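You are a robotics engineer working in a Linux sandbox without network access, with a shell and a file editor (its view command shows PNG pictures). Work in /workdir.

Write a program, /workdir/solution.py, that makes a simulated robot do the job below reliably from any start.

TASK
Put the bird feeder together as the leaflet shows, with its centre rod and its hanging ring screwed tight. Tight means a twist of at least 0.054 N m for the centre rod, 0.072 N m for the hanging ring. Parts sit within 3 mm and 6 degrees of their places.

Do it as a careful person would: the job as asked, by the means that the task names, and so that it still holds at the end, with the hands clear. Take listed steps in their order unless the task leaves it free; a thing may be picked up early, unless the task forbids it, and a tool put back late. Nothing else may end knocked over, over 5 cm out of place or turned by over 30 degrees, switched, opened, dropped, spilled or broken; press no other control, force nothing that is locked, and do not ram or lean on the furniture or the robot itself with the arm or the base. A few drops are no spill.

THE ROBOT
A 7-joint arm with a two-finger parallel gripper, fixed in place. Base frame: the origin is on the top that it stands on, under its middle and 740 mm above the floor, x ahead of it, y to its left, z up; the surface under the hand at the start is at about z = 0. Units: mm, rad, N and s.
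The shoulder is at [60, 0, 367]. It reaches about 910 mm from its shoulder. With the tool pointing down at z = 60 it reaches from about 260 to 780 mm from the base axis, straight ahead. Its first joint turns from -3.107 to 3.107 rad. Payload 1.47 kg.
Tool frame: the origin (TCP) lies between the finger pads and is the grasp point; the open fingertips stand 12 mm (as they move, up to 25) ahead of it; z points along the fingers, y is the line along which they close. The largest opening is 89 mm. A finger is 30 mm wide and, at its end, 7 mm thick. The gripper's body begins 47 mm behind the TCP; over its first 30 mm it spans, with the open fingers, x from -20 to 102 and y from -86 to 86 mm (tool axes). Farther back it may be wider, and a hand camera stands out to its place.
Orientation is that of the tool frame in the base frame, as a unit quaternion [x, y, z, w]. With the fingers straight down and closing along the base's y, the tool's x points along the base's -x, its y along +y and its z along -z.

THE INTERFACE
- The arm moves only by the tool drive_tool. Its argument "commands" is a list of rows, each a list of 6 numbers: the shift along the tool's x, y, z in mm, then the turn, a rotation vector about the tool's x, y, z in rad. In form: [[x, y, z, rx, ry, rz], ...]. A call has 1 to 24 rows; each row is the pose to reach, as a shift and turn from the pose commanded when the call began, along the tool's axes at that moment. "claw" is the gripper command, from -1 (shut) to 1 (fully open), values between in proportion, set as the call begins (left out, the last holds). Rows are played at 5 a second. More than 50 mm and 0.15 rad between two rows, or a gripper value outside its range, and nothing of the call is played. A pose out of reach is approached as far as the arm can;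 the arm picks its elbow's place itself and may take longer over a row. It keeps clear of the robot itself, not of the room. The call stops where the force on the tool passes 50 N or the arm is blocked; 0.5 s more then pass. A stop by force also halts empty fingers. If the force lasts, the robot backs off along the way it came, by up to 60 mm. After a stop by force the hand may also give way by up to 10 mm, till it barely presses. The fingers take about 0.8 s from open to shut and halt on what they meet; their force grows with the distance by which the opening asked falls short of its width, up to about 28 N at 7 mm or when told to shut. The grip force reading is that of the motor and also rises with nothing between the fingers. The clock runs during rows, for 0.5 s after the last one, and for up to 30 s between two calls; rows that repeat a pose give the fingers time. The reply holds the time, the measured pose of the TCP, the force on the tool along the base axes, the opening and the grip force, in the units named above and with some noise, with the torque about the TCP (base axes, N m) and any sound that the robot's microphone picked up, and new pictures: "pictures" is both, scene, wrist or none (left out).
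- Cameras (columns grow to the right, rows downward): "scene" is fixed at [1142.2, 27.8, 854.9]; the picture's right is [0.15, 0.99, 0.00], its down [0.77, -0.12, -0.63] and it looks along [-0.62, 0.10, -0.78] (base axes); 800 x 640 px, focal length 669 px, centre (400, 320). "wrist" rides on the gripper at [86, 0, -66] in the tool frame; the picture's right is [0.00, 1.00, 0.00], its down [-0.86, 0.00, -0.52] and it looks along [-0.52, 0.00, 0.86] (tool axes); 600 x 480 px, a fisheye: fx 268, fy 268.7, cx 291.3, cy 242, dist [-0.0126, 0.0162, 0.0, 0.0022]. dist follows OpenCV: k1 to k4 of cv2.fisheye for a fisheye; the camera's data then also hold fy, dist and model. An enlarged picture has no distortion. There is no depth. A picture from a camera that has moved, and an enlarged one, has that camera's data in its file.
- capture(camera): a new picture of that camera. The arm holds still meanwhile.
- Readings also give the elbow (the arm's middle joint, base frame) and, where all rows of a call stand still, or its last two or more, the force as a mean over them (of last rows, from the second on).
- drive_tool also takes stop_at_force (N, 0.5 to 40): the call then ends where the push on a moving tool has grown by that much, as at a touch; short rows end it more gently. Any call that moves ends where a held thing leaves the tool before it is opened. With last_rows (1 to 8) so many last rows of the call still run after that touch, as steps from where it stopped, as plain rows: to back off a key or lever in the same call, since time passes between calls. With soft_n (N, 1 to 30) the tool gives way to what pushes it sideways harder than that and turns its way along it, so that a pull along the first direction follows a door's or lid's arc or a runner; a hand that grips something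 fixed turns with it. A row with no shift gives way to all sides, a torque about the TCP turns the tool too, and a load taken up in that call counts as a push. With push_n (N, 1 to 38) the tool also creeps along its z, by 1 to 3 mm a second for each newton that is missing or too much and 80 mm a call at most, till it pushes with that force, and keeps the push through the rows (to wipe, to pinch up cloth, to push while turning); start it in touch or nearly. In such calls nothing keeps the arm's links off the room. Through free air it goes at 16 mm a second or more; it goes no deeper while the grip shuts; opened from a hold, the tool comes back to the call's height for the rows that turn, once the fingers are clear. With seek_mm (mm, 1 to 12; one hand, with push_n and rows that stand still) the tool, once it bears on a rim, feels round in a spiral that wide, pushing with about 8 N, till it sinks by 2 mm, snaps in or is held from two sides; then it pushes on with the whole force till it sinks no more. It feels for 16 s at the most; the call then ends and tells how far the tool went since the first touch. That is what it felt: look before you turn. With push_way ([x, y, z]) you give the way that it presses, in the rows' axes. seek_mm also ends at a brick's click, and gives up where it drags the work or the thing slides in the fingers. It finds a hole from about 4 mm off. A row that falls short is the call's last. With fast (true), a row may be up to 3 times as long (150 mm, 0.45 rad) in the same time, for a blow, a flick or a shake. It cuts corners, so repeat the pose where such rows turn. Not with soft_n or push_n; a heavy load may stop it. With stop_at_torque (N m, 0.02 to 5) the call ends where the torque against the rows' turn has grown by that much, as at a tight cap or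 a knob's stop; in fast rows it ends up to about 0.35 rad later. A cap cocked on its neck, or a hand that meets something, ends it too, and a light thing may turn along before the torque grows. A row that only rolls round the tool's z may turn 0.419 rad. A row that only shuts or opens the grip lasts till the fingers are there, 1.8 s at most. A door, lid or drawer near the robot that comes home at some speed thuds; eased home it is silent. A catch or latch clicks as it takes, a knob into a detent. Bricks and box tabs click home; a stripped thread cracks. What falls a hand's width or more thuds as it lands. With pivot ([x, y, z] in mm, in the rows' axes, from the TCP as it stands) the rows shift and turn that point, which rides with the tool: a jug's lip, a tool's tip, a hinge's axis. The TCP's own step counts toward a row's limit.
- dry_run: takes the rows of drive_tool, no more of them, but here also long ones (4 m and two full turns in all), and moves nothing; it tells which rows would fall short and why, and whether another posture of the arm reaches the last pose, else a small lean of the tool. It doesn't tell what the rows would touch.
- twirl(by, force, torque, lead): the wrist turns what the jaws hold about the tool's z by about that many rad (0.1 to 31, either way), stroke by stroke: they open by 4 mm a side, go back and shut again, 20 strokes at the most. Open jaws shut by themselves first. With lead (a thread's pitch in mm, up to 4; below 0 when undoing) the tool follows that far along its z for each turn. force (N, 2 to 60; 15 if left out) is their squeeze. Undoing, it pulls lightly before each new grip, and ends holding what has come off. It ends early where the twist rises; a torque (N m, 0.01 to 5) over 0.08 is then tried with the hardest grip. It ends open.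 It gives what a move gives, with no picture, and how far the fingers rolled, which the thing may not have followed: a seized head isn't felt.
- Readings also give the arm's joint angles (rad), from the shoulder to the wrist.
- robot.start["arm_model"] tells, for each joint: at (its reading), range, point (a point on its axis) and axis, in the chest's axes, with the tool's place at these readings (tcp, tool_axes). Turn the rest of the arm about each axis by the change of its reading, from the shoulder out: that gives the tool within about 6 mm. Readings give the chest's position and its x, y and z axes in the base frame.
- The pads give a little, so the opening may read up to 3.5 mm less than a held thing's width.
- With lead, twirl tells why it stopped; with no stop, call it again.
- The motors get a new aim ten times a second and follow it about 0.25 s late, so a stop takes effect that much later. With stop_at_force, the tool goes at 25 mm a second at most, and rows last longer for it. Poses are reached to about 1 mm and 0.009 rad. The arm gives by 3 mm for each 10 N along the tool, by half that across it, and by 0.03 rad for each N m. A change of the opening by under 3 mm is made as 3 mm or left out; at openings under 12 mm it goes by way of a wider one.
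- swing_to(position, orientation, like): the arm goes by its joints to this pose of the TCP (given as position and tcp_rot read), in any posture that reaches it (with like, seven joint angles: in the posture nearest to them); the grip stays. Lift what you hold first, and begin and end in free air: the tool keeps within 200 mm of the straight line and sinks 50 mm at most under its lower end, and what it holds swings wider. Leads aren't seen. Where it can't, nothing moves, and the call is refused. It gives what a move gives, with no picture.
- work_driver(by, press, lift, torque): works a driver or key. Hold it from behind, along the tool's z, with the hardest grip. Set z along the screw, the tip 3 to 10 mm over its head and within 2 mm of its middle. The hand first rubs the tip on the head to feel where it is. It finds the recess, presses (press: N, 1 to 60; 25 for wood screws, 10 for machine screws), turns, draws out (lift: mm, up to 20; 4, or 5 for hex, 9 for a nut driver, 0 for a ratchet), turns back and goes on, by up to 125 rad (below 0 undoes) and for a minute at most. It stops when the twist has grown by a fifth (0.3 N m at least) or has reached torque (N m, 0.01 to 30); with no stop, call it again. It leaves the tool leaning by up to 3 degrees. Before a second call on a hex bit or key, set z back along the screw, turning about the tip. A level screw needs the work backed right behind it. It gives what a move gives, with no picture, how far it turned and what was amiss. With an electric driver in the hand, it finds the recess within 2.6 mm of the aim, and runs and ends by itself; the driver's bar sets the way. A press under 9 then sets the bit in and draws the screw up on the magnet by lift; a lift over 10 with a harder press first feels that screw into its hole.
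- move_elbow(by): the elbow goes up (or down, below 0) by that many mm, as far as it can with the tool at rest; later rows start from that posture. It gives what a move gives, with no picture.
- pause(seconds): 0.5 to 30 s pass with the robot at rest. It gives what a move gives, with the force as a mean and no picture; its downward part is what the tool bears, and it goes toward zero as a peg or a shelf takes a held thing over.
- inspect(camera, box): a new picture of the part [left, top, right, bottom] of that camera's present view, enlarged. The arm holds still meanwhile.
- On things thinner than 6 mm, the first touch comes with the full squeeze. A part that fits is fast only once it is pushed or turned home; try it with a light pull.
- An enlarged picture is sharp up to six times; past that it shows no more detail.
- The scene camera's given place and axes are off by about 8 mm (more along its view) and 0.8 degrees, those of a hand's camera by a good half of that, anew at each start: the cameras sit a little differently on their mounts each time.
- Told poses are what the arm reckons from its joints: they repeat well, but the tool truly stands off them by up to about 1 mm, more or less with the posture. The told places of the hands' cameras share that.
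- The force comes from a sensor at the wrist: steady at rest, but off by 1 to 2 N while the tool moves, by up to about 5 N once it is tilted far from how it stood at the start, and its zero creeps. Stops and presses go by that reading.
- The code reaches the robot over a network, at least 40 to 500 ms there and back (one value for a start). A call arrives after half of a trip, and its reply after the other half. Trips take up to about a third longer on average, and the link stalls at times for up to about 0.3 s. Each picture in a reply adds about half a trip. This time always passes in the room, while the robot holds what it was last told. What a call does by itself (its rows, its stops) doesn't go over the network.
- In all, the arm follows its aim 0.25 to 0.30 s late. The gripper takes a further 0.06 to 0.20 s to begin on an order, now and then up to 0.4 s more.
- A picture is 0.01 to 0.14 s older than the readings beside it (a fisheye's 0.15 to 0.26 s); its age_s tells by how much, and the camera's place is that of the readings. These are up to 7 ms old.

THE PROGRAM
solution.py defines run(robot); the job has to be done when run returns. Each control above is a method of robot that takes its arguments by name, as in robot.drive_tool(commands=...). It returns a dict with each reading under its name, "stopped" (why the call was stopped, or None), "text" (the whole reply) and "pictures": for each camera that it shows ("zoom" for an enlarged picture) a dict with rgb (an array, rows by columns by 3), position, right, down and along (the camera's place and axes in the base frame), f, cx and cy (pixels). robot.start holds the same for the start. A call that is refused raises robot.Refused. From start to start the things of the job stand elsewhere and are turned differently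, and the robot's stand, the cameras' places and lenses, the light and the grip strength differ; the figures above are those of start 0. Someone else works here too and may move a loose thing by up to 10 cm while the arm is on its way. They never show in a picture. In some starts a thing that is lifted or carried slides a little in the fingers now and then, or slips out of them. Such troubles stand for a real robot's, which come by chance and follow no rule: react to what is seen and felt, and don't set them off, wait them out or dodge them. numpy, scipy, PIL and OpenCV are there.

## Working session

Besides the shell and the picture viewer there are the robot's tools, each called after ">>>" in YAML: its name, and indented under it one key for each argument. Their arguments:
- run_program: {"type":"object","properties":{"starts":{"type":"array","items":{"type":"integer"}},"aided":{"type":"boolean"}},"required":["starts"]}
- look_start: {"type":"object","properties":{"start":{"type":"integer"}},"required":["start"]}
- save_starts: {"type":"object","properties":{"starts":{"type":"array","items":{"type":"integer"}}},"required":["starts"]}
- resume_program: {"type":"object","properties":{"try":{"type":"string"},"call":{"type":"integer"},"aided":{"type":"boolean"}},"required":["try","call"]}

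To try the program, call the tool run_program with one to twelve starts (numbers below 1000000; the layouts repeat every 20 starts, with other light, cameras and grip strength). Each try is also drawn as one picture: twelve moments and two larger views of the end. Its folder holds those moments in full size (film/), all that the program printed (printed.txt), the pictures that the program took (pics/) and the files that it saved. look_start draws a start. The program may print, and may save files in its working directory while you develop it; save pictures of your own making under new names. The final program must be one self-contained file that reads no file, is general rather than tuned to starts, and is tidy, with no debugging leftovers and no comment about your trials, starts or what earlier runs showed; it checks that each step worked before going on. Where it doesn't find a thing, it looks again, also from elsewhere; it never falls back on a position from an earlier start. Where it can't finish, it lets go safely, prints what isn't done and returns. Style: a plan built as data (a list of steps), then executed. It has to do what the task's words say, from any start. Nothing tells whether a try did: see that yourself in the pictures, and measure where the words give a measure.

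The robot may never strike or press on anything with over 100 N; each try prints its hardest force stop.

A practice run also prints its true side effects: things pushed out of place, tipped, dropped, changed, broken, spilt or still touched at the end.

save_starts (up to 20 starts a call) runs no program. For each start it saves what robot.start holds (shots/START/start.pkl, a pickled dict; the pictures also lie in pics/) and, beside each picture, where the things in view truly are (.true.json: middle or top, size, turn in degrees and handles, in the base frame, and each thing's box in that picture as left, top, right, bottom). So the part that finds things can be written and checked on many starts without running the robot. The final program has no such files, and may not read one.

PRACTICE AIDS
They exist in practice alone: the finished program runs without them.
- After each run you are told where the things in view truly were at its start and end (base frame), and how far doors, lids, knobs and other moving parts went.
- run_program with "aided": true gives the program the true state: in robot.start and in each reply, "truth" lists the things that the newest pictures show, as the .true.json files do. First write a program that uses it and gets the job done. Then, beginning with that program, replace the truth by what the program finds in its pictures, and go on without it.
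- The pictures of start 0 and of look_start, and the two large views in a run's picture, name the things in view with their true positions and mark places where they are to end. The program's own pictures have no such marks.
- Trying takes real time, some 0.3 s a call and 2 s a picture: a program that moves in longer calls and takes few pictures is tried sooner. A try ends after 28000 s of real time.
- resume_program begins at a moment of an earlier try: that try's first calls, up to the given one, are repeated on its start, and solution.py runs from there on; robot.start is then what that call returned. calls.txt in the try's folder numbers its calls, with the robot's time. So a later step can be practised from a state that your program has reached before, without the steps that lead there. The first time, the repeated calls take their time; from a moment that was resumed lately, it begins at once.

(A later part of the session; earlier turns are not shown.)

>>> run_program:
  starts: [1000,1001,1003,1004,1005,1006,1008,1009,1010,1011,1013,1014]

```text
start 1000: the program ran to its end; ended at 1095 s after 568 calls; force stops 0; side effects: none; picture: runs/037_start1000/film.png
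truly, at the start (base frame, mm): feeder base middle [503.0, 42.0, 13.0], turned 139.0 degrees; seed cone middle [729.0, -30.0, 21.0], turned 133.0 degrees; grooved post middle [431.0, 255.0, 54.0], turned 135.0 degrees; clear pane middle [160.0, 221.0, 44.0], turned 135.0 degrees; perch middle [258.0, 124.0, 25.0], turned 135.0 degrees; grooved post middle [397.0, 289.0, 54.0], turned 135.0 degrees; clear pane middle [194.0, 255.0, 44.0], turned 135.0 degrees; perch middle [291.0, 157.0, 25.0], turned 135.0 degrees; grooved post middle [363.0, 323.0, 54.0], turned 135.0 degrees; clear pane middle [227.0, 288.0, 44.0], turned 135.0 degrees; perch middle [325.0, 190.0, 25.0], turned 135.0 degrees; grooved post middle [329.0, 356.0, 54.0], turned 135.0 degrees; clear pane middle [260.0, 321.0, 44.0], turned 135.0 degrees; perch middle [358.0, 224.0, 25.0], turned 135.0 degrees; top frame middle [815.0, -130.0, 16.0], turned 133.0 degrees; copper roof middle [640.0, -154.0, 24.0], turned 133.0 degrees
truly, at the end (base frame, mm): feeder base middle [502.0, 42.0, 13.0], turned 139.0 degrees; grooved post middle [498.0, 98.0, 58.0], turned 139.0 degrees; clear pane middle [529.0, 72.0, 66.0], turned 139.0 degrees; perch middle [557.0, 104.0, 29.0], turned 139.0 degrees; grooved post middle [506.0, -15.0, 58.0], turned 49.0 degrees; perch middle [448.0, -21.0, 29.0], turned -41.0 degrees; clear pane middle [533.0, 16.0, 66.0], turned 49.0 degrees; perch middle [565.0, -13.0, 29.0], turned 49.0 degrees; grooved post middle [559.0, 46.0, 58.0], turned 139.0 degrees; clear pane middle [472.0, 68.0, 66.0], turned 49.0 degrees; perch middle [440.0, 97.0, 29.0], turned -131.0 degrees; top frame middle [503.0, 42.0, 112.0], turned -131.0 degrees; copper roof middle [503.0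, 42.0, 136.0], turned 151.0 degrees; rain washer middle [503.0, 42.0, 159.0], turned 179.0 degrees; hanging ring middle [502.0, 42.0, 185.0], turned 91.0 degrees; pane tray middle [291.0, 253.0, 15.0], turned 135.0 degrees
the feeder is complete

start 1001: the program ran to its end; ended at 1750 s after 729 calls; force stops 0; side effects: none; picture: runs/037_start1001/film.png
truly, at the start (base frame, mm): feeder base middle [578.0, 41.0, 13.0], turned 134.0 degrees; seed cone middle [786.0, -44.0, 21.0], turned 135.0 degrees; grooved post middle [502.0, 255.0, 54.0], turned 135.0 degrees; clear pane middle [231.0, 221.0, 44.0], turned 135.0 degrees; perch middle [329.0, 124.0, 25.0], turned 135.0 degrees; grooved post middle [468.0, 288.0, 54.0], turned 135.0 degrees; clear pane middle [264.0, 255.0, 44.0], turned 135.0 degrees; perch middle [362.0, 157.0, 25.0], turned 135.0 degrees; grooved post middle [404.0, 293.0, 18.0], turned 135.0 degrees; clear pane middle [298.0, 288.0, 44.0], turned 135.0 degrees; perch middle [448.0, 367.0, 13.0], turned -51.0 degrees; grooved post middle [400.0, 356.0, 54.0], turned 135.0 degrees; clear pane middle [331.0, 321.0, 44.0], turned 135.0 degrees; perch middle [429.0, 223.0, 25.0], turned 135.0 degrees; top frame middle [876.0, -141.0, 16.0], turned 135.0 degrees; copper roof middle [701.0, -171.0, 24.0], turned 135.0 degrees
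truly, at the end (base frame, mm): feeder base middle [579.0, 41.0, 13.0], turned 132.0 degrees; grooved post middle [582.0, 98.0, 58.0], turned 132.0 degrees; clear pane middle [610.0, 68.0, 66.0], turned -48.0 degrees; perch middle [641.0, 97.0, 29.0], turned 132.0 degrees; grooved post middle [577.0, -15.0, 58.0], turned 42.0 degrees; perch middle [518.0, -14.0, 29.0], turned -48.0 degrees; clear pane middle [607.0, 12.0, 66.0], turned 43.0 degrees; perch middle [635.0, -20.0, 29.0], turned -138.0 degrees; grooved post middle [636.0, 38.0, 58.0], turned 132.0 degrees; clear pane middle [553.0, 71.0, 66.0], turned 41.0 degrees; perch middle [524.0, 103.0, 29.0], turned -138.0 degrees; top frame middle [580.0, 41.0, 112.0], turned -138.0 degrees; copper roof middle [580.0, 41.0, 136.0], turned 142.0 degrees; rain washer middle [580.0, 41.0, 159.0], turned -165.0 degrees; hanging ring middle [580.0, 42.0, 185.0], turned 177.0 degrees; pane tray middle [362.0, 253.0, 15.0], turned 135.0 degrees
the feeder is complete

start 1003: the program ran to its end; ended at 1478 s after 685 calls; force stops 0; side effects: none; picture: runs/037_start1003/film.png
truly, at the start (base frame, mm): feeder base middle [571.0, 108.0, 13.0], turned 132.0 degrees; seed cone middle [801.0, 42.0, 21.0], turned 128.0 degrees; grooved post middle [502.0, 325.0, 54.0], turned 135.0 degrees; clear pane middle [231.0, 292.0, 44.0], turned 135.0 degrees; perch middle [329.0, 195.0, 25.0], turned 135.0 degrees; grooved post middle [468.0, 359.0, 54.0], turned 135.0 degrees; clear pane middle [264.0, 325.0, 44.0], turned 135.0 degrees; perch middle [362.0, 228.0, 25.0], turned 135.0 degrees; grooved post middle [434.0, 393.0, 54.0], turned 135.0 degrees; clear pane middle [298.0, 359.0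, 44.0], turned 135.0 degrees; perch middle [395.0, 261.0, 25.0], turned 135.0 degrees; grooved post middle [400.0, 427.0, 54.0], turned 135.0 degrees; clear pane middle [331.0, 392.0, 44.0], turned 135.0 degrees; perch middle [428.0, 294.0, 25.0], turned 135.0 degrees; top frame middle [878.0, -65.0, 16.0], turned 128.0 degrees; copper roof middle [701.0, -74.0, 24.0], turned 128.0 degrees
truly, at the end (base frame, mm): feeder base middle [571.0, 108.0, 13.0], turned 132.0 degrees; grooved post middle [573.0, 165.0, 58.0], turned 132.0 degrees; clear pane middle [601.0, 135.0, 66.0], turned -48.0 degrees; perch middle [632.0, 164.0, 29.0], turned 133.0 degrees; grooved post middle [568.0, 51.0, 58.0], turned 132.0 degrees; perch middle [510.0, 52.0, 29.0], turned -48.0 degrees; grooved post middle [514.0, 111.0, 58.0], turned 133.0 degrees; clear pane middle [598.0, 79.0, 66.0], turned 42.0 degrees; perch middle [627.0, 47.0, 29.0], turned 42.0 degrees; grooved post middle [627.0, 105.0, 58.0], turned 132.0 degrees; clear pane middle [544.0, 138.0, 66.0], turned 43.0 degrees; perch middle [515.0, 169.0, 29.0], turned -137.0 degrees; copper roof middle [571.0, 108.0, 136.0], turned 141.0 degrees; rain washer middle [571.0, 108.0, 159.0], turned 147.0 degrees; hanging ring middle [570.0, 108.0, 185.0], turned 170.0 degrees; pane tray middle [361.0, 323.0, 15.0], turned 135.0 degrees
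ring: the part slipped out of the fingers
the feeder is complete

start 1004: the program ran to its end; ended at 1130 s after 584 calls; force stops 0; side effects: none; picture: runs/037_start1004/film.png
truly, at the start (base frame, mm): feeder base middle [550.0, 34.0, 13.0], turned 132.0 degrees; seed cone middle [716.0, -44.0, 21.0], turned 135.0 degrees; grooved post middle [431.0, 255.0, 54.0], turned 135.0 degrees; clear pane middle [161.0, 221.0, 44.0], turned 135.0 degrees; perch middle [258.0, 124.0, 25.0], turned 135.0 degrees; grooved post middle [397.0, 288.0, 54.0], turned 135.0 degrees; clear pane middle [194.0, 255.0, 44.0], turned 135.0 degrees; perch middle [291.0, 157.0, 25.0], turned 135.0 degrees; grooved post middle [363.0, 322.0, 54.0], turned 135.0 degrees; clear pane middle [227.0, 288.0, 44.0], turned 135.0 degrees; perch middle [237.0, 69.0, 21.0], turned -39.0 degrees; grooved post middle [330.0, 356.0, 54.0], turned 135.0 degrees; clear pane middle [260.0, 321.0, 44.0], turned 135.0 degrees; perch middle [358.0, 223.0, 25.0], turned 135.0 degrees; top frame middle [805.0, -141.0, 16.0], turned 135.0 degrees; copper roof middle [631.0, -171.0, 24.0], turned 135.0 degrees
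truly, at the end (base frame, mm): feeder base middle [550.0, 30.0, 13.0], turned 128.0 degrees; grooved post middle [557.0, 86.0, 58.0], turned 128.0 degrees; clear pane middle [581.0, 55.0, 66.0], turned 128.0 degrees; perch middle [616.0, 81.0, 29.0], turned 128.0 degrees; grooved post middle [543.0, -26.0, 58.0], turned 128.0 degrees; perch middle [484.0, -21.0, 29.0], turned -52.0 degrees; clear pane middle [575.0, -1.0, 66.0], turned 38.0 degrees; perch middle [600.0, -35.0, 29.0], turned -142.0 degrees; grooved post middle [606.0, 23.0, 58.0], turned 128.0 degrees; clear pane middle [526.0, 62.0, 66.0], turned 38.0 degrees; perch middle [499.0, 96.0, 29.0], turned -142.0 degrees; top frame middle [550.0, 31.0, 112.0], turned 127.0 degrees; copper roof middle [549.0, 30.0, 136.0], turned 158.0 degrees; rain washer middle [550.0, 30.0, 159.0], turned 0.0 degrees; hanging ring middle [550.0, 30.0, 185.0], turned 86.0 degrees; pane tray middle [291.0, 253.0, 15.0], turned 135.0 degrees
cone: the fingers closed on nothing
the feeder is complete

start 1005: the program ran to its end; ended at 2490 s after 837 calls; force stops 0; side effects: none; picture: runs/037_start1005/film.png
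truly, at the start (base frame, mm): feeder base middle [426.0, 63.0, 13.0], turned 38.0 degrees; seed cone middle [382.0, -157.0, 21.0], turned 46.0 degrees; grooved post middle [679.0, 134.0, 54.0], turned 45.0 degrees; clear pane middle [646.0, 405.0, 44.0], turned 45.0 degrees; perch middle [569.0, 434.0, 5.0], turned -124.0 degrees; grooved post middle [713.0, 168.0, 54.0], turned 45.0 degrees; clear pane middle [679.0, 372.0, 44.0], turned 45.0 degrees; perch middle [581.0, 274.0, 25.0], turned 45.0 degrees; grooved post middle [747.0, 202.0, 54.0], turned 45.0 degrees; clear pane middle [712.0, 339.0, 44.0], turned 45.0 degrees; perch middle [614.0, 241.0, 25.0], turned 45.0 degrees; grooved post middle [781.0, 236.0, 54.0], turned 45.0 degrees; clear pane middle [745.0, 305.0, 44.0], turned 45.0 degrees; perch middle [648.0, 208.0, 25.0], turned 45.0 degrees; top frame middle [287.0, -249.0, 16.0], turned 46.0 degrees; copper roof middle [254.0, -75.0, 24.0], turned 46.0 degrees
truly, at the end (base frame, mm): feeder base middle [425.0, 63.0, 13.0], turned 35.0 degrees; seed cone middle [426.0, 63.0, 25.0], turned 81.0 degrees; grooved post middle [436.0, 121.0, 59.0], turned 36.0 degrees; clear pane middle [485.0, -78.0, 36.0], turned -44.0 degrees; perch middle [569.0, 434.0, 5.0], turned -124.0 degrees; grooved post middle [417.0, 5.0, 58.0], turned 35.0 degrees; clear pane middle [395.0, 37.0, 77.0], turned 124.0 degrees; perch middle [581.0, 274.0, 25.0], turned 45.0 degrees; grooved post middle [366.0, 73.0, 59.0], turned 35.0 degrees; clear pane middle [450.0, 29.0, 66.0], turned 36.0 degrees; perch middle [614.0, 241.0, 25.0], turned 45.0 degrees; grooved post middle [481.0, 53.0, 58.0], turned 125.0 degrees; clear pane middle [402.0, 97.0, 76.0], turned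 37.0 degrees; perch middle [648.0, 208.0, 25.0], turned 45.0 degrees; top frame middle [287.0, -249.0, 16.0], turned 46.0 degrees; copper roof middle [254.0, -75.0, 24.0], turned 46.0 degrees
pane 1: the part does not show in its place
pane 4: the fingers met something on their way
pane 4: the part and its place do not keep still
pane 4: the part and its place do not keep still
pane 4: the part and its place do not keep still
pane 4: no place is in reach with this grip
pane 4: the part and its place do not keep still
pane 4: the part and its place do not keep still
pane 4: the part was set down
pane 4: the part is not where it was seen
pane 4: the fingers closed on nothing
pane 4: the fingers closed on nothing
pane 4: the fingers closed on nothing
pane 4: the fingers closed on nothing
pane 4: the fingers closed on nothing
stopped: the pane 4 could not be fitted
not done: pane 4, perch 1, perch 2, perch 3, perch 4, frame, roof, washer, ring

start 1006: the program ran to its end; ended at 1501 s after 632 calls; force stops 0; side effects: none; picture: runs/037_start1006/film.png
truly, at the start (base frame, mm): feeder base middle [594.0, 37.0, 13.0], turned 132.0 degrees; seed cone middle [786.0, -44.0, 21.0], turned 135.0 degrees; grooved post middle [488.0, 245.0, 54.0], turned 131.0 degrees; clear pane middle [215.0, 233.0, 44.0], turned 131.0 degrees; perch middle [305.0, 128.0, 25.0], turned 131.0 degrees; grooved post middle [457.0, 281.0, 54.0], turned 131.0 degrees; clear pane middle [251.0, 263.0, 44.0], turned 131.0 degrees; perch middle [341.0, 158.0, 25.0], turned 131.0 degrees; grooved post middle [425.0, 318.0, 54.0], turned 131.0 degrees; clear pane middle [287.0, 294.0, 44.0], turned 131.0 degrees; perch middle [376.0, 189.0, 25.0], turned 131.0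 degrees; grooved post middle [394.0, 354.0, 54.0], turned 131.0 degrees; clear pane middle [322.0, 324.0, 44.0], turned 131.0 degrees; perch middle [412.0, 219.0, 25.0], turned 131.0 degrees; top frame middle [876.0, -141.0, 16.0], turned 135.0 degrees; copper roof middle [701.0, -171.0, 24.0], turned 135.0 degrees
truly, at the end (base frame, mm): feeder base middle [595.0, 35.0, 13.0], turned 131.0 degrees; grooved post middle [600.0, 91.0, 58.0], turned 131.0 degrees; clear pane middle [626.0, 61.0, 66.0], turned -49.0 degrees; perch middle [658.0, 89.0, 29.0], turned 131.0 degrees; grooved post middle [591.0, -22.0, 58.0], turned 130.0 degrees; perch middle [533.0, -19.0, 29.0], turned -49.0 degrees; clear pane middle [622.0, 4.0, 66.0], turned 41.0 degrees; perch middle [649.0, -28.0, 29.0], turned 41.0 degrees; grooved post middle [652.0, 30.0, 58.0], turned 130.0 degrees; clear pane middle [570.0, 65.0, 66.0], turned 41.0 degrees; perch middle [541.0, 98.0, 29.0], turned -140.0 degrees; top frame middle [595.0, 35.0, 112.0], turned 40.0 degrees; copper roof middle [595.0, 35.0, 136.0], turned 148.0 degrees; rain washer middle [595.0, 34.0, 159.0], turned 123.0 degrees; hanging ring middle [595.0, 35.0, 185.0], turned 82.0 degrees; pane tray middle [348.0, 254.0, 15.0], turned 131.0 degrees
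frame: the fingers closed on nothing
washer: the lift was stopped: stopped in row 3: the held thing left the tool; the commanded pose is now the measured one
washer: the part slipped out of the fingers
the feeder is complete

start 1008: the program ran to its end; ended at 1313 s after 634 calls; force stops 0; side effects: none; picture: runs/037_start1008/film.png
truly, at the start (base frame, mm): feeder base middle [553.0, 12.0, 13.0], turned 134.0 degrees; seed cone middle [787.0, -32.0, 21.0], turned 137.0 degrees; grooved post middle [502.0, 255.0, 54.0], turned 135.0 degrees; clear pane middle [231.0, 221.0, 44.0], turned 135.0 degrees; perch middle [329.0, 124.0, 25.0], turned 135.0 degrees; grooved post middle [468.0, 289.0, 54.0], turned 135.0 degrees; clear pane middle [264.0, 255.0, 44.0], turned 135.0 degrees; perch middle [362.0, 157.0, 25.0], turned 135.0 degrees; grooved post middle [434.0, 323.0, 54.0], turned 135.0 degrees; clear pane middle [298.0, 288.0, 44.0], turned 135.0 degrees; perch middle [224.0, 104.0, 5.0], turned 131.0 degrees; grooved post middle [400.0, 356.0, 54.0], turned 135.0 degrees; clear pane middle [331.0, 321.0, 44.0], turned 135.0 degrees; perch middle [428.0, 224.0, 25.0], turned 135.0 degrees; top frame middle [881.0, -125.0, 16.0], turned 137.0 degrees; copper roof middle [708.0, -162.0, 24.0], turned 137.0 degrees
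truly, at the end (base frame, mm): feeder base middle [553.0, 12.0, 13.0], turned 134.0 degrees; grooved post middle [554.0, 69.0, 58.0], turned 134.0 degrees; clear pane middle [581.0, 40.0, 66.0], turned -46.0 degrees; perch middle [612.0, 69.0, 29.0], turned 134.0 degrees; perch middle [493.0, -45.0, 29.0], turned -46.0 degrees; grooved post middle [496.0, 13.0, 58.0], turned 134.0 degrees; grooved post middle [609.0, 11.0, 58.0], turned 134.0 degrees; clear pane middle [525.0, 41.0, 66.0], turned 44.0 degrees; perch middle [495.0, 72.0, 29.0], turned -136.0 degrees; copper roof middle [552.0, 12.0, 136.0], turned 157.0 degrees; rain washer middle [552.0, 12.0, 159.0], turned -160.0 degrees; hanging ring middle [553.0, 12.0, 185.0], turned 172.0 degrees; pane tray middle [362.0, 253.0, 15.0], turned 135.0 degrees; feeder leaflet middle [417.0, -210.0, 133.0], turned 129.0 degrees
the feeder is complete

start 1009: the program ran to its end; ended at 2115 s after 850 calls; force stops 0; side effects: none; picture: runs/037_start1009/film.png
truly, at the start (base frame, mm): feeder base middle [419.0, 65.0, 13.0], turned 43.0 degrees; seed cone middle [381.0, -156.0, 21.0], turned 46.0 degrees; grooved post middle [679.0, 134.0, 54.0], turned 45.0 degrees; clear pane middle [646.0, 405.0, 44.0], turned 45.0 degrees; perch middle [548.0, 308.0, 25.0], turned 45.0 degrees; grooved post middle [713.0, 168.0, 54.0], turned 45.0 degrees; clear pane middle [679.0, 372.0, 44.0], turned 45.0 degrees; perch middle [581.0, 274.0, 25.0], turned 45.0 degrees; grooved post middle [747.0, 202.0, 54.0], turned 45.0 degrees; clear pane middle [712.0, 339.0, 44.0], turned 45.0 degrees; perch middle [614.0, 241.0, 25.0], turned 45.0 degrees; grooved post middle [781.0, 236.0,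 54.0], turned 45.0 degrees; clear pane middle [745.0, 305.0, 44.0], turned 45.0 degrees; perch middle [648.0, 208.0, 25.0], turned 45.0 degrees; top frame middle [286.0, -248.0, 16.0], turned 46.0 degrees; copper roof middle [252.0, -74.0, 24.0], turned 46.0 degrees
truly, at the end (base frame, mm): feeder base middle [421.0, 66.0, 13.0], turned 46.0 degrees; seed cone middle [421.0, 65.0, 25.0], turned 84.0 degrees; grooved post middle [421.0, 125.0, 59.0], turned 46.0 degrees; clear pane middle [451.0, 232.0, 2.0], turned 97.0 degrees; perch middle [550.0, 311.0, 25.0], turned 44.0 degrees; grooved post middle [422.0, 7.0, 58.0], turned 46.0 degrees; clear pane middle [396.0, 35.0, 78.0], turned 134.0 degrees; perch middle [583.0, 277.0, 25.0], turned 44.0 degrees; grooved post middle [361.0, 65.0, 59.0], turned 46.0 degrees; clear pane middle [450.0, 36.0, 66.0], turned 47.0 degrees; perch middle [615.0, 244.0, 25.0], turned 44.0 degrees; grooved post middle [478.0, 66.0, 58.0], turned 136.0 degrees; clear pane middle [387.0, 95.0, 76.0], turned 47.0 degrees; perch middle [648.0, 210.0, 25.0], turned 44.0 degrees; top frame middle [286.0, -248.0, 16.0], turned 46.0 degrees; copper roof middle [252.0, -74.0, 24.0], turned 46.0 degrees
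pane 1: the part does not go in
pane 4: the fingers met something on their way
pane 4: the part and its place do not keep still
pane 4: the part and its place do not keep still
pane 4: the part and its place do not keep still
pane 4: no place is in reach with this grip
pane 4: the part and its place do not keep still
pane 4: the part and its place do not keep still
pane 4: the part was set down
pane 4: the fingers closed on nothing
pane 4: the fingers closed on nothing
pane 4: the fingers closed on nothing
pane 4: the fingers closed on nothing
pane 4: the fingers closed on nothing
pane 4: the fingers closed on nothing
stopped: the pane 4 could not be fitted
not done: pane 4, perch 1, perch 2, perch 3, perch 4, frame, roof, washer, ring

start 1010: the program ran to its end; ended at 1162 s after 580 calls; force stops 0; side effects: none; picture: runs/037_start1010/film.png
truly, at the start (base frame, mm): feeder base middle [558.0, 88.0, 13.0], turned 130.0 degrees; seed cone middle [800.0, 39.0, 21.0], turned 134.0 degrees; grooved post middle [500.0, 326.0, 54.0], turned 134.0 degrees; clear pane middle [228.0, 298.0, 44.0], turned 134.0 degrees; perch middle [324.0, 198.0, 25.0], turned 134.0 degrees; grooved post middle [466.0, 361.0, 54.0], turned 134.0 degrees; clear pane middle [262.0, 330.0, 44.0], turned 134.0 degrees; perch middle [358.0, 231.0, 25.0], turned 134.0 degrees; grooved post middle [433.0, 395.0, 54.0], turned 134.0 degrees; clear pane middle [296.0, 363.0, 44.0], turned 134.0 degrees; perch middle [392.0, 264.0, 25.0], turned 134.0 degrees; grooved post middle [400.0, 430.0, 54.0], turned 134.0 degrees; clear pane middle [330.0, 396.0, 44.0], turned 134.0 degrees; perch middle [449.0, 435.0, 25.0], turned -40.0 degrees; top frame middle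 [888.0, -59.0, 16.0], turned 134.0 degrees; copper roof middle [713.0, -87.0, 24.0], turned 134.0 degrees
truly, at the end (base frame, mm): feeder base middle [558.0, 88.0, 13.0], turned 129.0 degrees; grooved post middle [564.0, 144.0, 58.0], turned 128.0 degrees; clear pane middle [589.0, 113.0, 66.0], turned -51.0 degrees; perch middle [623.0, 140.0, 29.0], turned 129.0 degrees; grooved post middle [552.0, 32.0, 58.0], turned 129.0 degrees; perch middle [493.0, 36.0, 29.0], turned -51.0 degrees; grooved post middle [502.0, 94.0, 58.0], turned 128.0 degrees; clear pane middle [584.0, 57.0, 66.0], turned 39.0 degrees; perch middle [610.0, 23.0, 29.0], turned 39.0 degrees; grooved post middle [614.0, 82.0, 58.0], turned 129.0 degrees; clear pane middle [533.0, 119.0, 66.0], turned 39.0 degrees; perch middle [506.0, 152.0, 29.0], turned 39.0 degrees; copper roof middle [558.0, 88.0, 136.0], turned 144.0 degrees; rain washer middle [558.0, 88.0, 159.0], turned -162.0 degrees; hanging ring middle [558.0, 88.0, 185.0], turned 163.0 degrees; pane tray middle [360.0, 327.0, 15.0], turned 134.0 degrees
the feeder is complete

start 1011: the program ran to its end; ended at 2168 s after 997 calls; force stops 0; side effects: none; picture: runs/037_start1011/film.png
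truly, at the start (base frame, mm): feeder base middle [558.0, 57.0, 13.0], turned 132.0 degrees; seed cone middle [716.0, -44.0, 21.0], turned 135.0 degrees; grooved post middle [431.0, 255.0, 54.0], turned 135.0 degrees; clear pane middle [160.0, 221.0, 44.0], turned 135.0 degrees; perch middle [258.0, 124.0, 25.0], turned 135.0 degrees; grooved post middle [397.0, 289.0, 54.0], turned 135.0 degrees; clear pane middle [194.0, 255.0, 44.0], turned 135.0 degrees; perch middle [181.0, 140.0, 21.0], turned 137.0 degrees; grooved post middle [363.0, 323.0, 54.0], turned 135.0 degrees; clear pane middle [227.0, 288.0, 44.0], turned 135.0 degrees; perch middle [325.0, 190.0, 25.0], turned 135.0 degrees; grooved post middle [329.0, 356.0, 54.0], turned 135.0 degrees; clear pane middle [260.0, 321.0, 44.0], turned 135.0 degrees; perch middle [358.0, 224.0, 25.0], turned 135.0 degrees; top frame middle [805.0, -141.0, 16.0], turned 135.0 degrees; copper roof middle [631.0, -171.0, 24.0], turned 135.0 degrees
truly, at the end (base frame, mm): feeder base middle [555.0, 61.0, 13.0], turned 129.0 degrees; seed cone middle [556.0, 61.0, 25.0], turned 62.0 degrees; grooved post middle [560.0, 118.0, 58.0], turned 129.0 degrees; clear pane middle [473.0, 180.0, 36.0], turned -100.0 degrees; perch middle [261.0, 120.0, 25.0], turned 139.0 degrees; grooved post middle [551.0, 3.0, 58.0], turned 129.0 degrees; clear pane middle [527.0, 34.0, 78.0], turned -51.0 degrees; perch middle [166.0, 122.0, 5.0], turned 138.0 degrees; grooved post middle [497.0, 68.0, 58.0], turned 129.0 degrees; clear pane middle [582.0, 29.0, 66.0], turned 40.0 degrees; perch middle [323.0, 190.0, 25.0], turned 139.0 degrees; grooved post middle [612.0, 54.0, 58.0], turned 129.0 degrees; clear pane middle [528.0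, 93.0, 66.0], turned 38.0 degrees; perch middle [354.0, 225.0, 25.0], turned 139.0 degrees; top frame middle [805.0, -141.0, 16.0], turned 135.0 degrees; copper roof middle [631.0, -171.0, 24.0], turned 135.0 degrees
pane 4: the part and its place do not keep still
pane 4: the part and its place do not keep still
pane 4: the part and its place do not keep still
pane 4: the part and its place do not keep still
pane 4: the part and its place do not keep still
pane 4: the part and its place do not keep still
pane 4: the part was set down
pane 4: the part and its place do not keep still
pane 4: the part and its place do not keep still
pane 4: the part and its place do not keep still
pane 4: the part and its place do not keep still
pane 4: the part and its place do not keep still
stopped: the pane 4 could not be fitted
not done: pane 4, perch 1, perch 2, perch 3, perch 4, frame, roof, washer, ring

start 1013: the program ran to its end; ended at 2513 s after 927 calls; force stops 0; side effects: none; picture: runs/037_start1013/film.png
truly, at the start (base frame, mm): feeder base middle [412.0, 70.0, 13.0], turned 43.0 degrees; seed cone middle [383.0, -154.0, 21.0], turned 48.0 degrees; grooved post middle [682.0, 133.0, 54.0], turned 48.0 degrees; clear pane middle [636.0, 401.0, 44.0], turned 48.0 degrees; perch middle [543.0, 299.0, 25.0], turned 48.0 degrees; grooved post middle [715.0, 168.0, 54.0], turned 48.0 degrees; clear pane middle [671.0, 370.0, 44.0], turned 48.0 degrees; perch middle [578.0, 268.0, 25.0], turned 48.0 degrees; grooved post middle [747.0, 203.0, 54.0], turned 48.0 degrees; clear pane middle [706.0, 338.0, 44.0], turned 48.0 degrees; perch middle [613.0, 236.0, 25.0], turned 48.0 degrees; grooved post middle [779.0, 239.0, 54.0], turned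 48.0 degrees; clear pane middle [741.0, 307.0, 44.0], turned 48.0 degrees; perch middle [527.0, 321.0, 25.0], turned 47.0 degrees; top frame middle [290.0, -248.0, 16.0], turned 48.0 degrees; copper roof middle [252.0, -75.0, 24.0], turned 48.0 degrees
truly, at the end (base frame, mm): feeder base middle [413.0, 69.0, 13.0], turned 42.0 degrees; seed cone middle [413.0, 69.0, 25.0], turned 81.0 degrees; grooved post middle [416.0, 126.0, 58.0], turned 42.0 degrees; clear pane middle [443.0, 96.0, 66.0], turned -48.0 degrees; perch middle [474.0, 125.0, 29.0], turned -48.0 degrees; grooved post middle [410.0, 13.0, 58.0], turned 42.0 degrees; perch middle [351.0, 14.0, 29.0], turned -48.0 degrees; clear pane middle [440.0, 40.0, 66.0], turned 41.0 degrees; perch middle [468.0, 7.0, 29.0], turned 42.0 degrees; grooved post middle [470.0, 66.0, 58.0], turned 132.0 degrees; perch middle [357.0, 131.0, 29.0], turned 42.0 degrees; top frame middle [412.0, 69.0, 112.0], turned 132.0 degrees; copper roof middle [414.0, 69.0, 136.0], turned 88.0 degrees; rain washer middle [414.0, 69.0, 159.0], turned 125.0 degrees; centre rod middle [413.0, 69.0, 94.0], turned 117.0 degrees; hanging ring middle [418.0, -2.0, 44.0], turned 36.0 degrees
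ring: the part slipped out of the fingers
ring: no grip is in reach
ring: no grip is in reach
ring: the part was not found
ring: no grip is in reach
ring: no grip is in reach
ring: the part was not found
ring: the part was not found
ring: no grip is in reach
ring: the part was not found
ring: the part was not found
ring: the part was not found
ring: the part was not found
ring: no grip is in reach
ring: no grip is in reach
ring: the part was not found
stopped: the ring could not be fitted
not done: ring

start 1014: the program ran to its end; ended at 1392 s after 588 calls; force stops 0; side effects: none; picture: runs/037_start1014/film.png
truly, at the start (base frame, mm): feeder base middle [546.0, 98.0, 13.0], turned 135.0 degrees; seed cone middle [802.0, 43.0, 21.0], turned 127.0 degrees; grooved post middle [502.0, 325.0, 54.0], turned 135.0 degrees; clear pane middle [231.0, 292.0, 44.0], turned 135.0 degrees; perch middle [311.0, 280.0, 25.0], turned -137.0 degrees; grooved post middle [468.0, 359.0, 54.0], turned 135.0 degrees; clear pane middle [264.0, 325.0, 44.0], turned 135.0 degrees; perch middle [276.0, 182.0, 21.0], turned 126.0 degrees; grooved post middle [434.0, 393.0, 54.0], turned 135.0 degrees; clear pane middle [298.0, 359.0, 44.0], turned 135.0 degrees; perch middle [484.0, 400.0, 25.0], turned 137.0 degrees; grooved post middle [400.0, 427.0, 54.0], turned 135.0 degrees; clear pane middle [331.0, 392.0, 44.0], turned 135.0 degrees; perch middle [428.0, 294.0, 25.0], turned 135.0 degrees; top frame middle [877.0, -65.0, 16.0], turned 127.0 degrees; copper roof middle [700.0, -72.0, 24.0], turned 127.0 degrees
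truly, at the end (base frame, mm): feeder base middle [547.0, 95.0, 13.0], turned 131.0 degrees; grooved post middle [550.0, 151.0, 58.0], turned 131.0 degrees; clear pane middle [576.0, 121.0, 66.0], turned -49.0 degrees; perch middle [485.0, 40.0, 29.0], turned 132.0 degrees; grooved post middle [543.0, 38.0, 58.0], turned 131.0 degrees; perch middle [609.0, 149.0, 29.0], turned 132.0 degrees; grooved post middle [490.0, 99.0, 58.0], turned 131.0 degrees; clear pane middle [574.0, 65.0, 66.0], turned 41.0 degrees; perch middle [601.0, 33.0, 29.0], turned 41.0 degrees; grooved post middle [603.0, 91.0, 58.0], turned 132.0 degrees; clear pane middle [521.0, 125.0, 66.0], turned 41.0 degrees; perch middle [492.0, 157.0, 29.0], turned -139.0 degrees; top frame middle [547.0, 95.0, 112.0], turned 41.0 degrees; copper roof middle [547.0, 95.0, 136.0], turned 149.0 degrees; rain washer middle [547.0, 95.0, 159.0], turned 142.0 degrees; hanging ring middle [547.0, 95.0, 185.0], turned 169.0 degrees
the feeder is complete
```

```bash
cd /workdir; ls; ls runs/037_start1005 runs/037_start1005/pics | head -30; wc -l src/*.py; cat runs/037_start1005/printed.txt
```

```text
b
build.sh
dev
pics
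runs
shots
solution.py
src
src_v10
src_v11
src_v12
src_v2
src_v3
src_v4
src_v5
src_v6
src_v7
src_v8
src_v9
start0
runs/037_start1005:
calls.txt
film
film.png
pics
printed.txt
solution.py

runs/037_start1005/pics:
000_scene.json
000_scene.png
000_wrist.json
000_wrist.png
002_scene.json
002_scene.png
006_zoom.json
006_zoom.png
010_zoom.json
010_zoom.png
014_zoom.json
014_zoom.png
018_zoom.json
018_zoom.png
022_zoom.json
022_zoom.png
026_zoom.json
026_zoom.png
030_zoom.json
030_zoom.png
034_zoom.json
   304 src/a_geom.py
   339 src/b_shapes.py
   387 src/c_vision.py
   364 src/d_arm.py
   393 src/e_sight.py
   157 src/f_planner.py
   330 src/g_job.py
    15 src/z_run.py
  2289 total
pane 1: the part does not show in its place
pane 4: the fingers met something on their way
pane 4: the part and its place do not keep still
pane 4: the part and its place do not keep still
pane 4: the part and its place do not keep still
pane 4: no place is in reach with this grip
pane 4: the part and its place do not keep still
pane 4: the part and its place do not keep still
pane 4: the part was set down
pane 4: the part is not where it was seen
pane 4: the fingers closed on nothing
pane 4: the fingers closed on nothing
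pane 4: the fingers closed on nothing
pane 4: the fingers closed on nothing
pane 4: the fingers closed on nothing
stopped: the pane 4 could not be fitted
not done: pane 4, perch 1, perch 2, perch 3, perch 4, frame, roof, washer, ring
```

```bash
cd /workdir; cat src/g_job.py
```

```text
# ---------------------------------------------------------------- the job

ATTEMPTS = 24
TOUCH = 8.0
PITCH = 1.0

# While screwing, the hand aims this much too low: its push keeps the base from turning along.
PRESS = 3.0

# Where a part that has landed on a rim is tried next.
POKES = [np.eye(4), spin(0.014), spin(-0.014),
         *(pose(way) for way in 0.9 * around(UP, 4)), *(pose(way) for way in 1.8 * around(UP, 8))]

# A thread is turned to an ample multiple of its least twist; if the fingers slip before, the lesser one will do.
AMPLE, ENOUGH = 1.75, 1.35


class Job:
    def __init__(self, robot):
        self.arm = Arm(robot)
        self.space = Space(self.arm)
        self.things = self.space.things
        self.sight = Sight(self.arm, self.space)
        self.planner = Planner(self.space)
        self.move, self.misses, self.passed, self.tight = None, 0, collections.Counter(), set()

    @property
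    def grip(self):
        """The grip as the part now sits in the fingers."""
        return replace(self.move.grip, tool=inv(self.arm.held.pose))

    def withdraw(self):
        """Draws the hand, and what it holds, out from among the things."""
        arm = self.arm
        for _ in range(8):
            if self.space.hand_clear(arm.tool, arm.opening, 4) and norm(arm.force) < 10:
                return
            arm.line(raised(arm.tool, 25) if arm.held else backed(arm.tool, 25), 5, stop_at_force=15)

    # Taking and letting go

    def hover(self, name, part, grip):
        """Goes to where the open fingers point at a part; part is its pose, turned to suit the grip."""
        self.things[name].pose = part
        if abs(self.arm.opening - grip.opening) > 3:
            self.arm.fingers(grip.opening)
        self.space.travel(backed(part @ grip.tool, HOVER))
        self.arm.rest()

    def reach(self, name, grip):
        arm, tool = self.arm, self.things[name].pose @ grip.tool
        arm.line(backed(tool, 40), rest=0)
        if not arm.line(tool, 4, stop_at_force=7) and apart(arm.tool, tool) > 2.5:
            self.back_off(grip, "the fingers met something on their way")

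    def clamp(self, name, grip):
        self.arm.fingers(KINDS[kind_of(name)].shut)
        dbg("gap", self.arm.opening, self.arm.force)
        if self.arm.empty:
            self.back_off(grip)
            raise Trouble("the fingers closed on nothing", self.sight.forget(name))
        if not -min(3.8, 0.6 * grip.width) < self.arm.opening - grip.width < 2.5:
            self.back_off(grip, "the fingers did not close on the part")

    def back_off(self, grip, complaint=None):
        """Opens the fingers and draws them back; with a complaint, that grip is trusted less from now on."""
        arm, tool = self.arm, self.arm.tool
        if arm.opening < grip.opening - 3:
            arm.fingers(grip.opening)
        arm.line(backed(tool, 25), 8, rest=0)
        arm.line(backed(tool, HOVER), rest=3)
        if complaint:
            self.planner.failed.append(tool)
            raise Trouble(complaint)

    def pass_over(self, name):
        """Takes a spare part in place of one without a grip. When all have had their turn, it is looked for anew."""
        things = self.things
        spares = [other for other in things if kind_of(other) == kind_of(name) and other not in self.sight.feeder]
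        self.passed[name] += 1
        if self.passed[name] % len(spares):
            things.update(zip(spares, np.roll([things[other] for other in spares], 1)))
        else:
            self.sight.forget(name)

    def pick(self, step):
        """Takes the part, or else a spare one of its kind, and lifts it clear. If it slides far at that, it is put back."""
        arm, name, things = self.arm, step.name, self.things
        if lean(things[name].pose) > KINDS[kind_of(name)].wobble + 0.06:
            self.sight.study(name)
        self.move = move = self.planner.choose(step)
        if move is None:
            self.pass_over(name)
            raise Trouble("no grip is in reach")
        dbg("plan", name, "final" if move.place.final else move.place.guide, "grip", KINDS[kind_of(name)].grips.index(move.grip), xyz(move.start @ move.grip.tool)[:4])
        self.hover(name, move.start, move.grip)
        self.sight.confirm(name)
        if apart(things[name].pose, move.start) > 5:
            return
        lift = self.planner.lift(name)
        self.reach(name, move.grip)
        self.clamp(name, move.grip)
        arm.hold(things[name].shape, things.pop(name).pose)
        arm.held.pose[1, 3] = inv(move.grip.tool)[1, 3]
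        try:
            lifted = arm.line(shifted(arm.tool, lift), 5, stop_at_force=14)
        except Trouble:
            if arm.held:
                self.let_down()
            raise
        if not lifted:
            raise Trouble(f"the lift was stopped: {arm.stopped}")

    # Putting

    def aim(self, step):
        """Brings the part over its place and measures both; returns the pose that it is to end in."""
        arm = self.arm
        for _ in range(4):
            place, seat = self.move.place, self.move.seat
            goal = self.planner.frame(place) @ seat
            tool = goal @ inv(arm.held.pose)
            self.space.travel(raised(tool, place.entry + 20))
            arm.rest()
            close = arm.look(np.r_[arm.load.vertices, raised(goal, place.entry)[:3, 3] + 30 * around(UP, 6)], 10)
            frame = self.planner.frame(place)
            if place.guide:
                frame = self.sight.follow(place.guide, [close, arm.look(self.sight.whole(place.guide).vertices, 10)])
            if frame is None:
                self.sight.relocate(place.guide)
                self.replan(step)
                continue
            views = [close, self.sight.side_view(place.guide, frame)]
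            if not self.sight.measure_load(views, self.move.grip, doubted=self.misses > 1):
                arm.fingers(0)
                raise Trouble("the part does not show in the fingers")
            goal = frame @ seat
            if distance(goal @ inv(arm.held.pose), tool) < 8:
                return goal
            self.replan(step)
        raise Trouble("the part and its place do not keep still")

    def replan(self, step, direct=True):
        """Plans anew for the part as it now sits in the fingers."""
        move = self.planner.choose(step, self.grip, direct)
        dbg("replan", move and (move.place.final, move.place.guide))
        if move is None:
            raise Trouble("no place is in reach with this grip")
        self.move = move

    def lower(self, goal, place, depth):
        """Lowers the part into its place.

        It feels for the seat by as much as depth. Where it lands on a rim, it is lifted off and tried a little aside.
        A touch higher than any rim shows that it hangs lower in the fingers than it seemed.
        """
        arm, height, pokes = self.arm, place.entry + 20, list(POKES)
        while pokes:
            tried = goal @ pokes.pop(0)
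            tool = tried @ inv(arm.held.pose)
            arm.line(raised(tool, height), 6)
            arm.line(raised(tool, -depth), 1.5, rest=0, stop_at_force=TOUCH)
            before, height = height, (arm.load.pose - goal)[2, 3]
            dbg("lower", (arm.load.pose - goal)[:3, 3], arm.force)
            if height < -3:
                raise Trouble("nothing bears the part in its place")
            if height > place.entry + 3:
                arm.hold(arm.held.shape, raised(arm.load.pose, place.entry - height))
                height = place.entry
            if height < place.play:
                return
            if height < before - 7 and len(pokes) < len(POKES) - 1:
                goal, pokes = tried, POKES[1:]
            height += 2.5
        raise Trouble("the part does not go in")

    def put(self, step):
        """Sets the part in its place, lets go and looks at it. After repeated misses it is set aside for a new grip."""
        arm, name = self.arm, step.name
        self.misses += 1
        if self.misses > 6:
            raise Trouble("the part was set down", self.set_down(name))
        if self.misses == 4:
            self.replan(step, direct=False)
        goal = self.aim(step)
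        place, seat = self.move.place, self.move.seat
        self.lower(goal, place, 0 if place.drop or KINDS[kind_of(name)].shut else 8)
        if place.final and step.thread:
            seat = seat @ spin(-self.start_thread(name))
        self.things[name], arm.held, self.misses = arm.load, None, 0
        self.back_off(self.move.grip)
        if place.guide:
            self.sight.check(name, place.guide, raised(seat, -place.drop), place.entry + place.drop + 4)
        else:
            self.sight.study(name)

    def set_down(self, name):
        """Sets the part on a free spot just as it is held; returns where that was."""
        arm, bearing = self.arm, self.arm.joints.bearing
        for spot in (place.seat[:3, 3] for place in self.planner.spots(name, 0, [0])):
            tool = spin(bearing(spot) - bearing(arm.tool[:3, 3])) @ arm.tool
            load = Body(arm.held.shape, tool @ arm.held.pose)
            tool = shifted(tool, spot + 15 * UP - (*load.centre[:2], load.vertices[:, 2].min()))
            angles = arm.joints.solve(tool)
            if angles is not None and self.space.free(tool, angles, self.move.grip.opening, 3):
                self.space.travel(raised(tool, 40))
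                self.let_down()
                return spot
        raise Trouble("there is no room to set the part down")

    def let_down(self):
        """Lowers the part until something bears it, and lets go."""
        arm = self.arm
        arm.line(raised(arm.tool, -30 - arm.load.vertices[:, 2].min()), 2, stop_at_force=TOUCH)
        arm.held, self.misses = None, 0
        self.back_off(self.move.grip)

    # Screwing

    def start_thread(self, name):
        """Gives a part on its thread a first turn, as far as its grip allows; returns the angle."""
        arm, grip = self.arm, self.grip
        start = arm.aim @ arm.held.pose
        poses = [raised(start @ spin(-angle), -0.5 - PITCH * angle / (2 * np.pi)) for angle in np.arange(0, 1.5, 0.1)]
        poses = poses[:1] + list(itertools.takewhile(lambda part: self.planner.at_ease(name, part, grip), poses[1:]))
        arm.path([part @ grip.tool for part in poses], stop_at_force=12)
        dbg("start thread", len(poses), arm.force, arm.moment, arm.stopped)
        return heading(inv(arm.load.pose) @ start)

    def stroke(self, step, position, zero):
        """Turns to the end of the wrist's way, and on by small steps if the part resists; tells whether it is tight."""
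        arm, twists = self.arm, []
        arm.roll(max(np.pi / 2 - arm.joints.wrist_turn(arm.aim), 0), position, 0.3, stop_at_torque=0.08)
        dbg("stroke", arm.tool[:3, 3] - position, arm.force, round(arm.moment[2] - zero, 3), "STOP" if arm.stopped else "")
        if not arm.stopped and arm.moment[2] - zero < 0.6 * step.twist:
            return False
        for _ in range(8):
            arm.roll(0.1, position, 0.3)
            twists.append(arm.moment[2] - zero)
            if sum(twist > AMPLE * step.twist for twist in twists) == 2:
                break
        dbg("twists", np.array(twists) * 1000)
        return np.mean(sorted(twists)[-3:]) > ENOUGH * step.twist

    def on_axis(self, name):
        """A part's pose in the base's frame, set upright on the centre line."""
        local = inv(self.things["base"].pose) @ self.things[name].pose
        return pose(local[2, 3] * UP, (0, 0, heading(local)))

    def screw(self, step):
        """Screws a part home that stands on its thread, half a turn to each grip."""
        arm, name, part, base = self.arm, step.name, self.things[step.name], self.things["base"]
        grip, wrist_turn = KINDS[kind_of(name)].grips[0], arm.joints.wrist_turn
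        around_it = replace(grip, width=2 * norm(part.shape.vertices[:, :2], axis=1).max())
        self.hover(name, self.planner.cheapest(name, base.pose @ self.on_axis(name), grip, UP)[1], grip)
        self.sight.check(name, "base", self.on_axis(name), 6)
        part = self.things[name]
        part.pose = base.pose @ self.on_axis(name)
        self.reach(name, grip)
        for _ in range(2 * step.thread + 10):
            zero, start, position = arm.moment[2], wrist_turn(arm.aim), (part.pose @ grip.tool)[:3, 3]
            self.clamp(name, grip)
            tight = self.stroke(step, position - PRESS * UP, zero)
            angle = wrist_turn(arm.aim) - start
            sunk = min(PITCH * angle / (2 * np.pi), (part.pose - step.seat)[2, 3])
            part.pose = raised(part.pose @ spin(-angle), -sunk)
            if tight:
                dbg("tight with", (part.pose - step.seat)[2, 3].round(2), "mm left")
                self.back_off(around_it)
                self.sight.check(name, "base", level(self.on_axis(name), step.seat[2, 3]), step.thread + 2)
                if (self.things[name].pose - step.seat)[2, 3] > 2.6:
                    raise Trouble("the part is tight but not down")
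                return self.tight.add(name)
            arm.fingers(around_it.opening)
            arm.roll(-np.pi * (wrist_turn(arm.aim) > 0.9), position - sunk * UP, 0.39)
        self.back_off(around_it, "the part does not get tight")

    # The steps

    def is_home(self, step):
        """Whether the part stands in its seat, or on its thread."""
        miss = inv(self.things["base"].pose @ step.seat) @ self.things[step.name].pose
        if step.thread:
            return norm(miss[:2, 3]) < 6 and lean(miss) < 0.2 and miss[2, 3] < step.thread + 3
        return norm(miss[:3, 3]) < 2.6 and lean(miss) < 0.07

    def survey(self):
        for _ in range(3):
            try:
                return self.sight.survey()
            except Trouble as trouble:
                print(f"looking round: {trouble}")
        raise Trouble("the things of the job were not found")

    def fit(self, step):
        """Does whatever the part needs next, until it is in its place."""
        name = step.name
        clue = self.things["rack" if kind_of(name) in HOLDERS else "tray"].centre
        for _ in range(ATTEMPTS):
            try:
                self.withdraw()
                if self.arm.held:
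                    self.put(step)
                elif name not in self.things:
                    self.sight.find(step, clue)
                elif not self.is_home(step):
                    self.pick(step)
                elif step.thread and name not in self.tight:
                    self.screw(step)
                else:
                    seat = level(self.on_axis(name), step.seat[2, 3]) if step.thread else step.seat
                    self.things[name].pose = self.things["base"].pose @ seat
                    return self.sight.feeder.append(name)
            except Trouble as trouble:
                print(f"{name}: {trouble}")
                clue = clue if trouble.place is None else trouble.place
        raise Trouble(f"the {name} could not be fitted")

    def leave(self, name):
        """Sets down what is still in the fingers, on a free spot or else right below, and lifts the hand clear."""
        arm = self.arm
        with contextlib.suppress(Trouble):
            self.withdraw()
            if arm.held:
                self.set_down(name)
        with contextlib.suppress(Trouble):
            if arm.held:
                self.let_down()
        arm.line(raised(arm.tool, max(300 - arm.tool[2, 3], 0)), 5, stop_at_force=15)
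```

```bash
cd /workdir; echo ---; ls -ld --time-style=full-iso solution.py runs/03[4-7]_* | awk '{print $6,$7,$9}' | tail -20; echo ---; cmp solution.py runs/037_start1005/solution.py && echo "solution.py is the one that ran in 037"
```

```text
---
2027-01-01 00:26:19.265850284 runs/035_start229
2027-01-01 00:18:13.681832536 runs/035_start230
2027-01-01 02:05:07.938066972 runs/036_start230
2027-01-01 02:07:09.618071419 runs/036_start240
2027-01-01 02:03:49.910064120 runs/036_start243
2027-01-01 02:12:52.186083940 runs/036_start245
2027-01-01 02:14:48.542088192 runs/036_start248
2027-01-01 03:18:44.930228409 runs/037_start1000
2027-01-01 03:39:22.070273626 runs/037_start1001
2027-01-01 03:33:40.902261156 runs/037_start1003
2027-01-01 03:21:21.854234145 runs/037_start1004
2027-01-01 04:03:09.926325813 runs/037_start1005
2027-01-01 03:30:12.178253528 runs/037_start1006
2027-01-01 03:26:11.602244735 runs/037_start1008
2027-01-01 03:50:53.746298906 runs/037_start1009
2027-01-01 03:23:17.978238389 runs/037_start1010
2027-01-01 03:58:55.174316502 runs/037_start1011
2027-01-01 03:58:38.290315885 runs/037_start1013
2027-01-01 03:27:57.826248617 runs/037_start1014
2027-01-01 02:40:03.133510228 solution.py
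---
solution.py is the one that ran in 037
```

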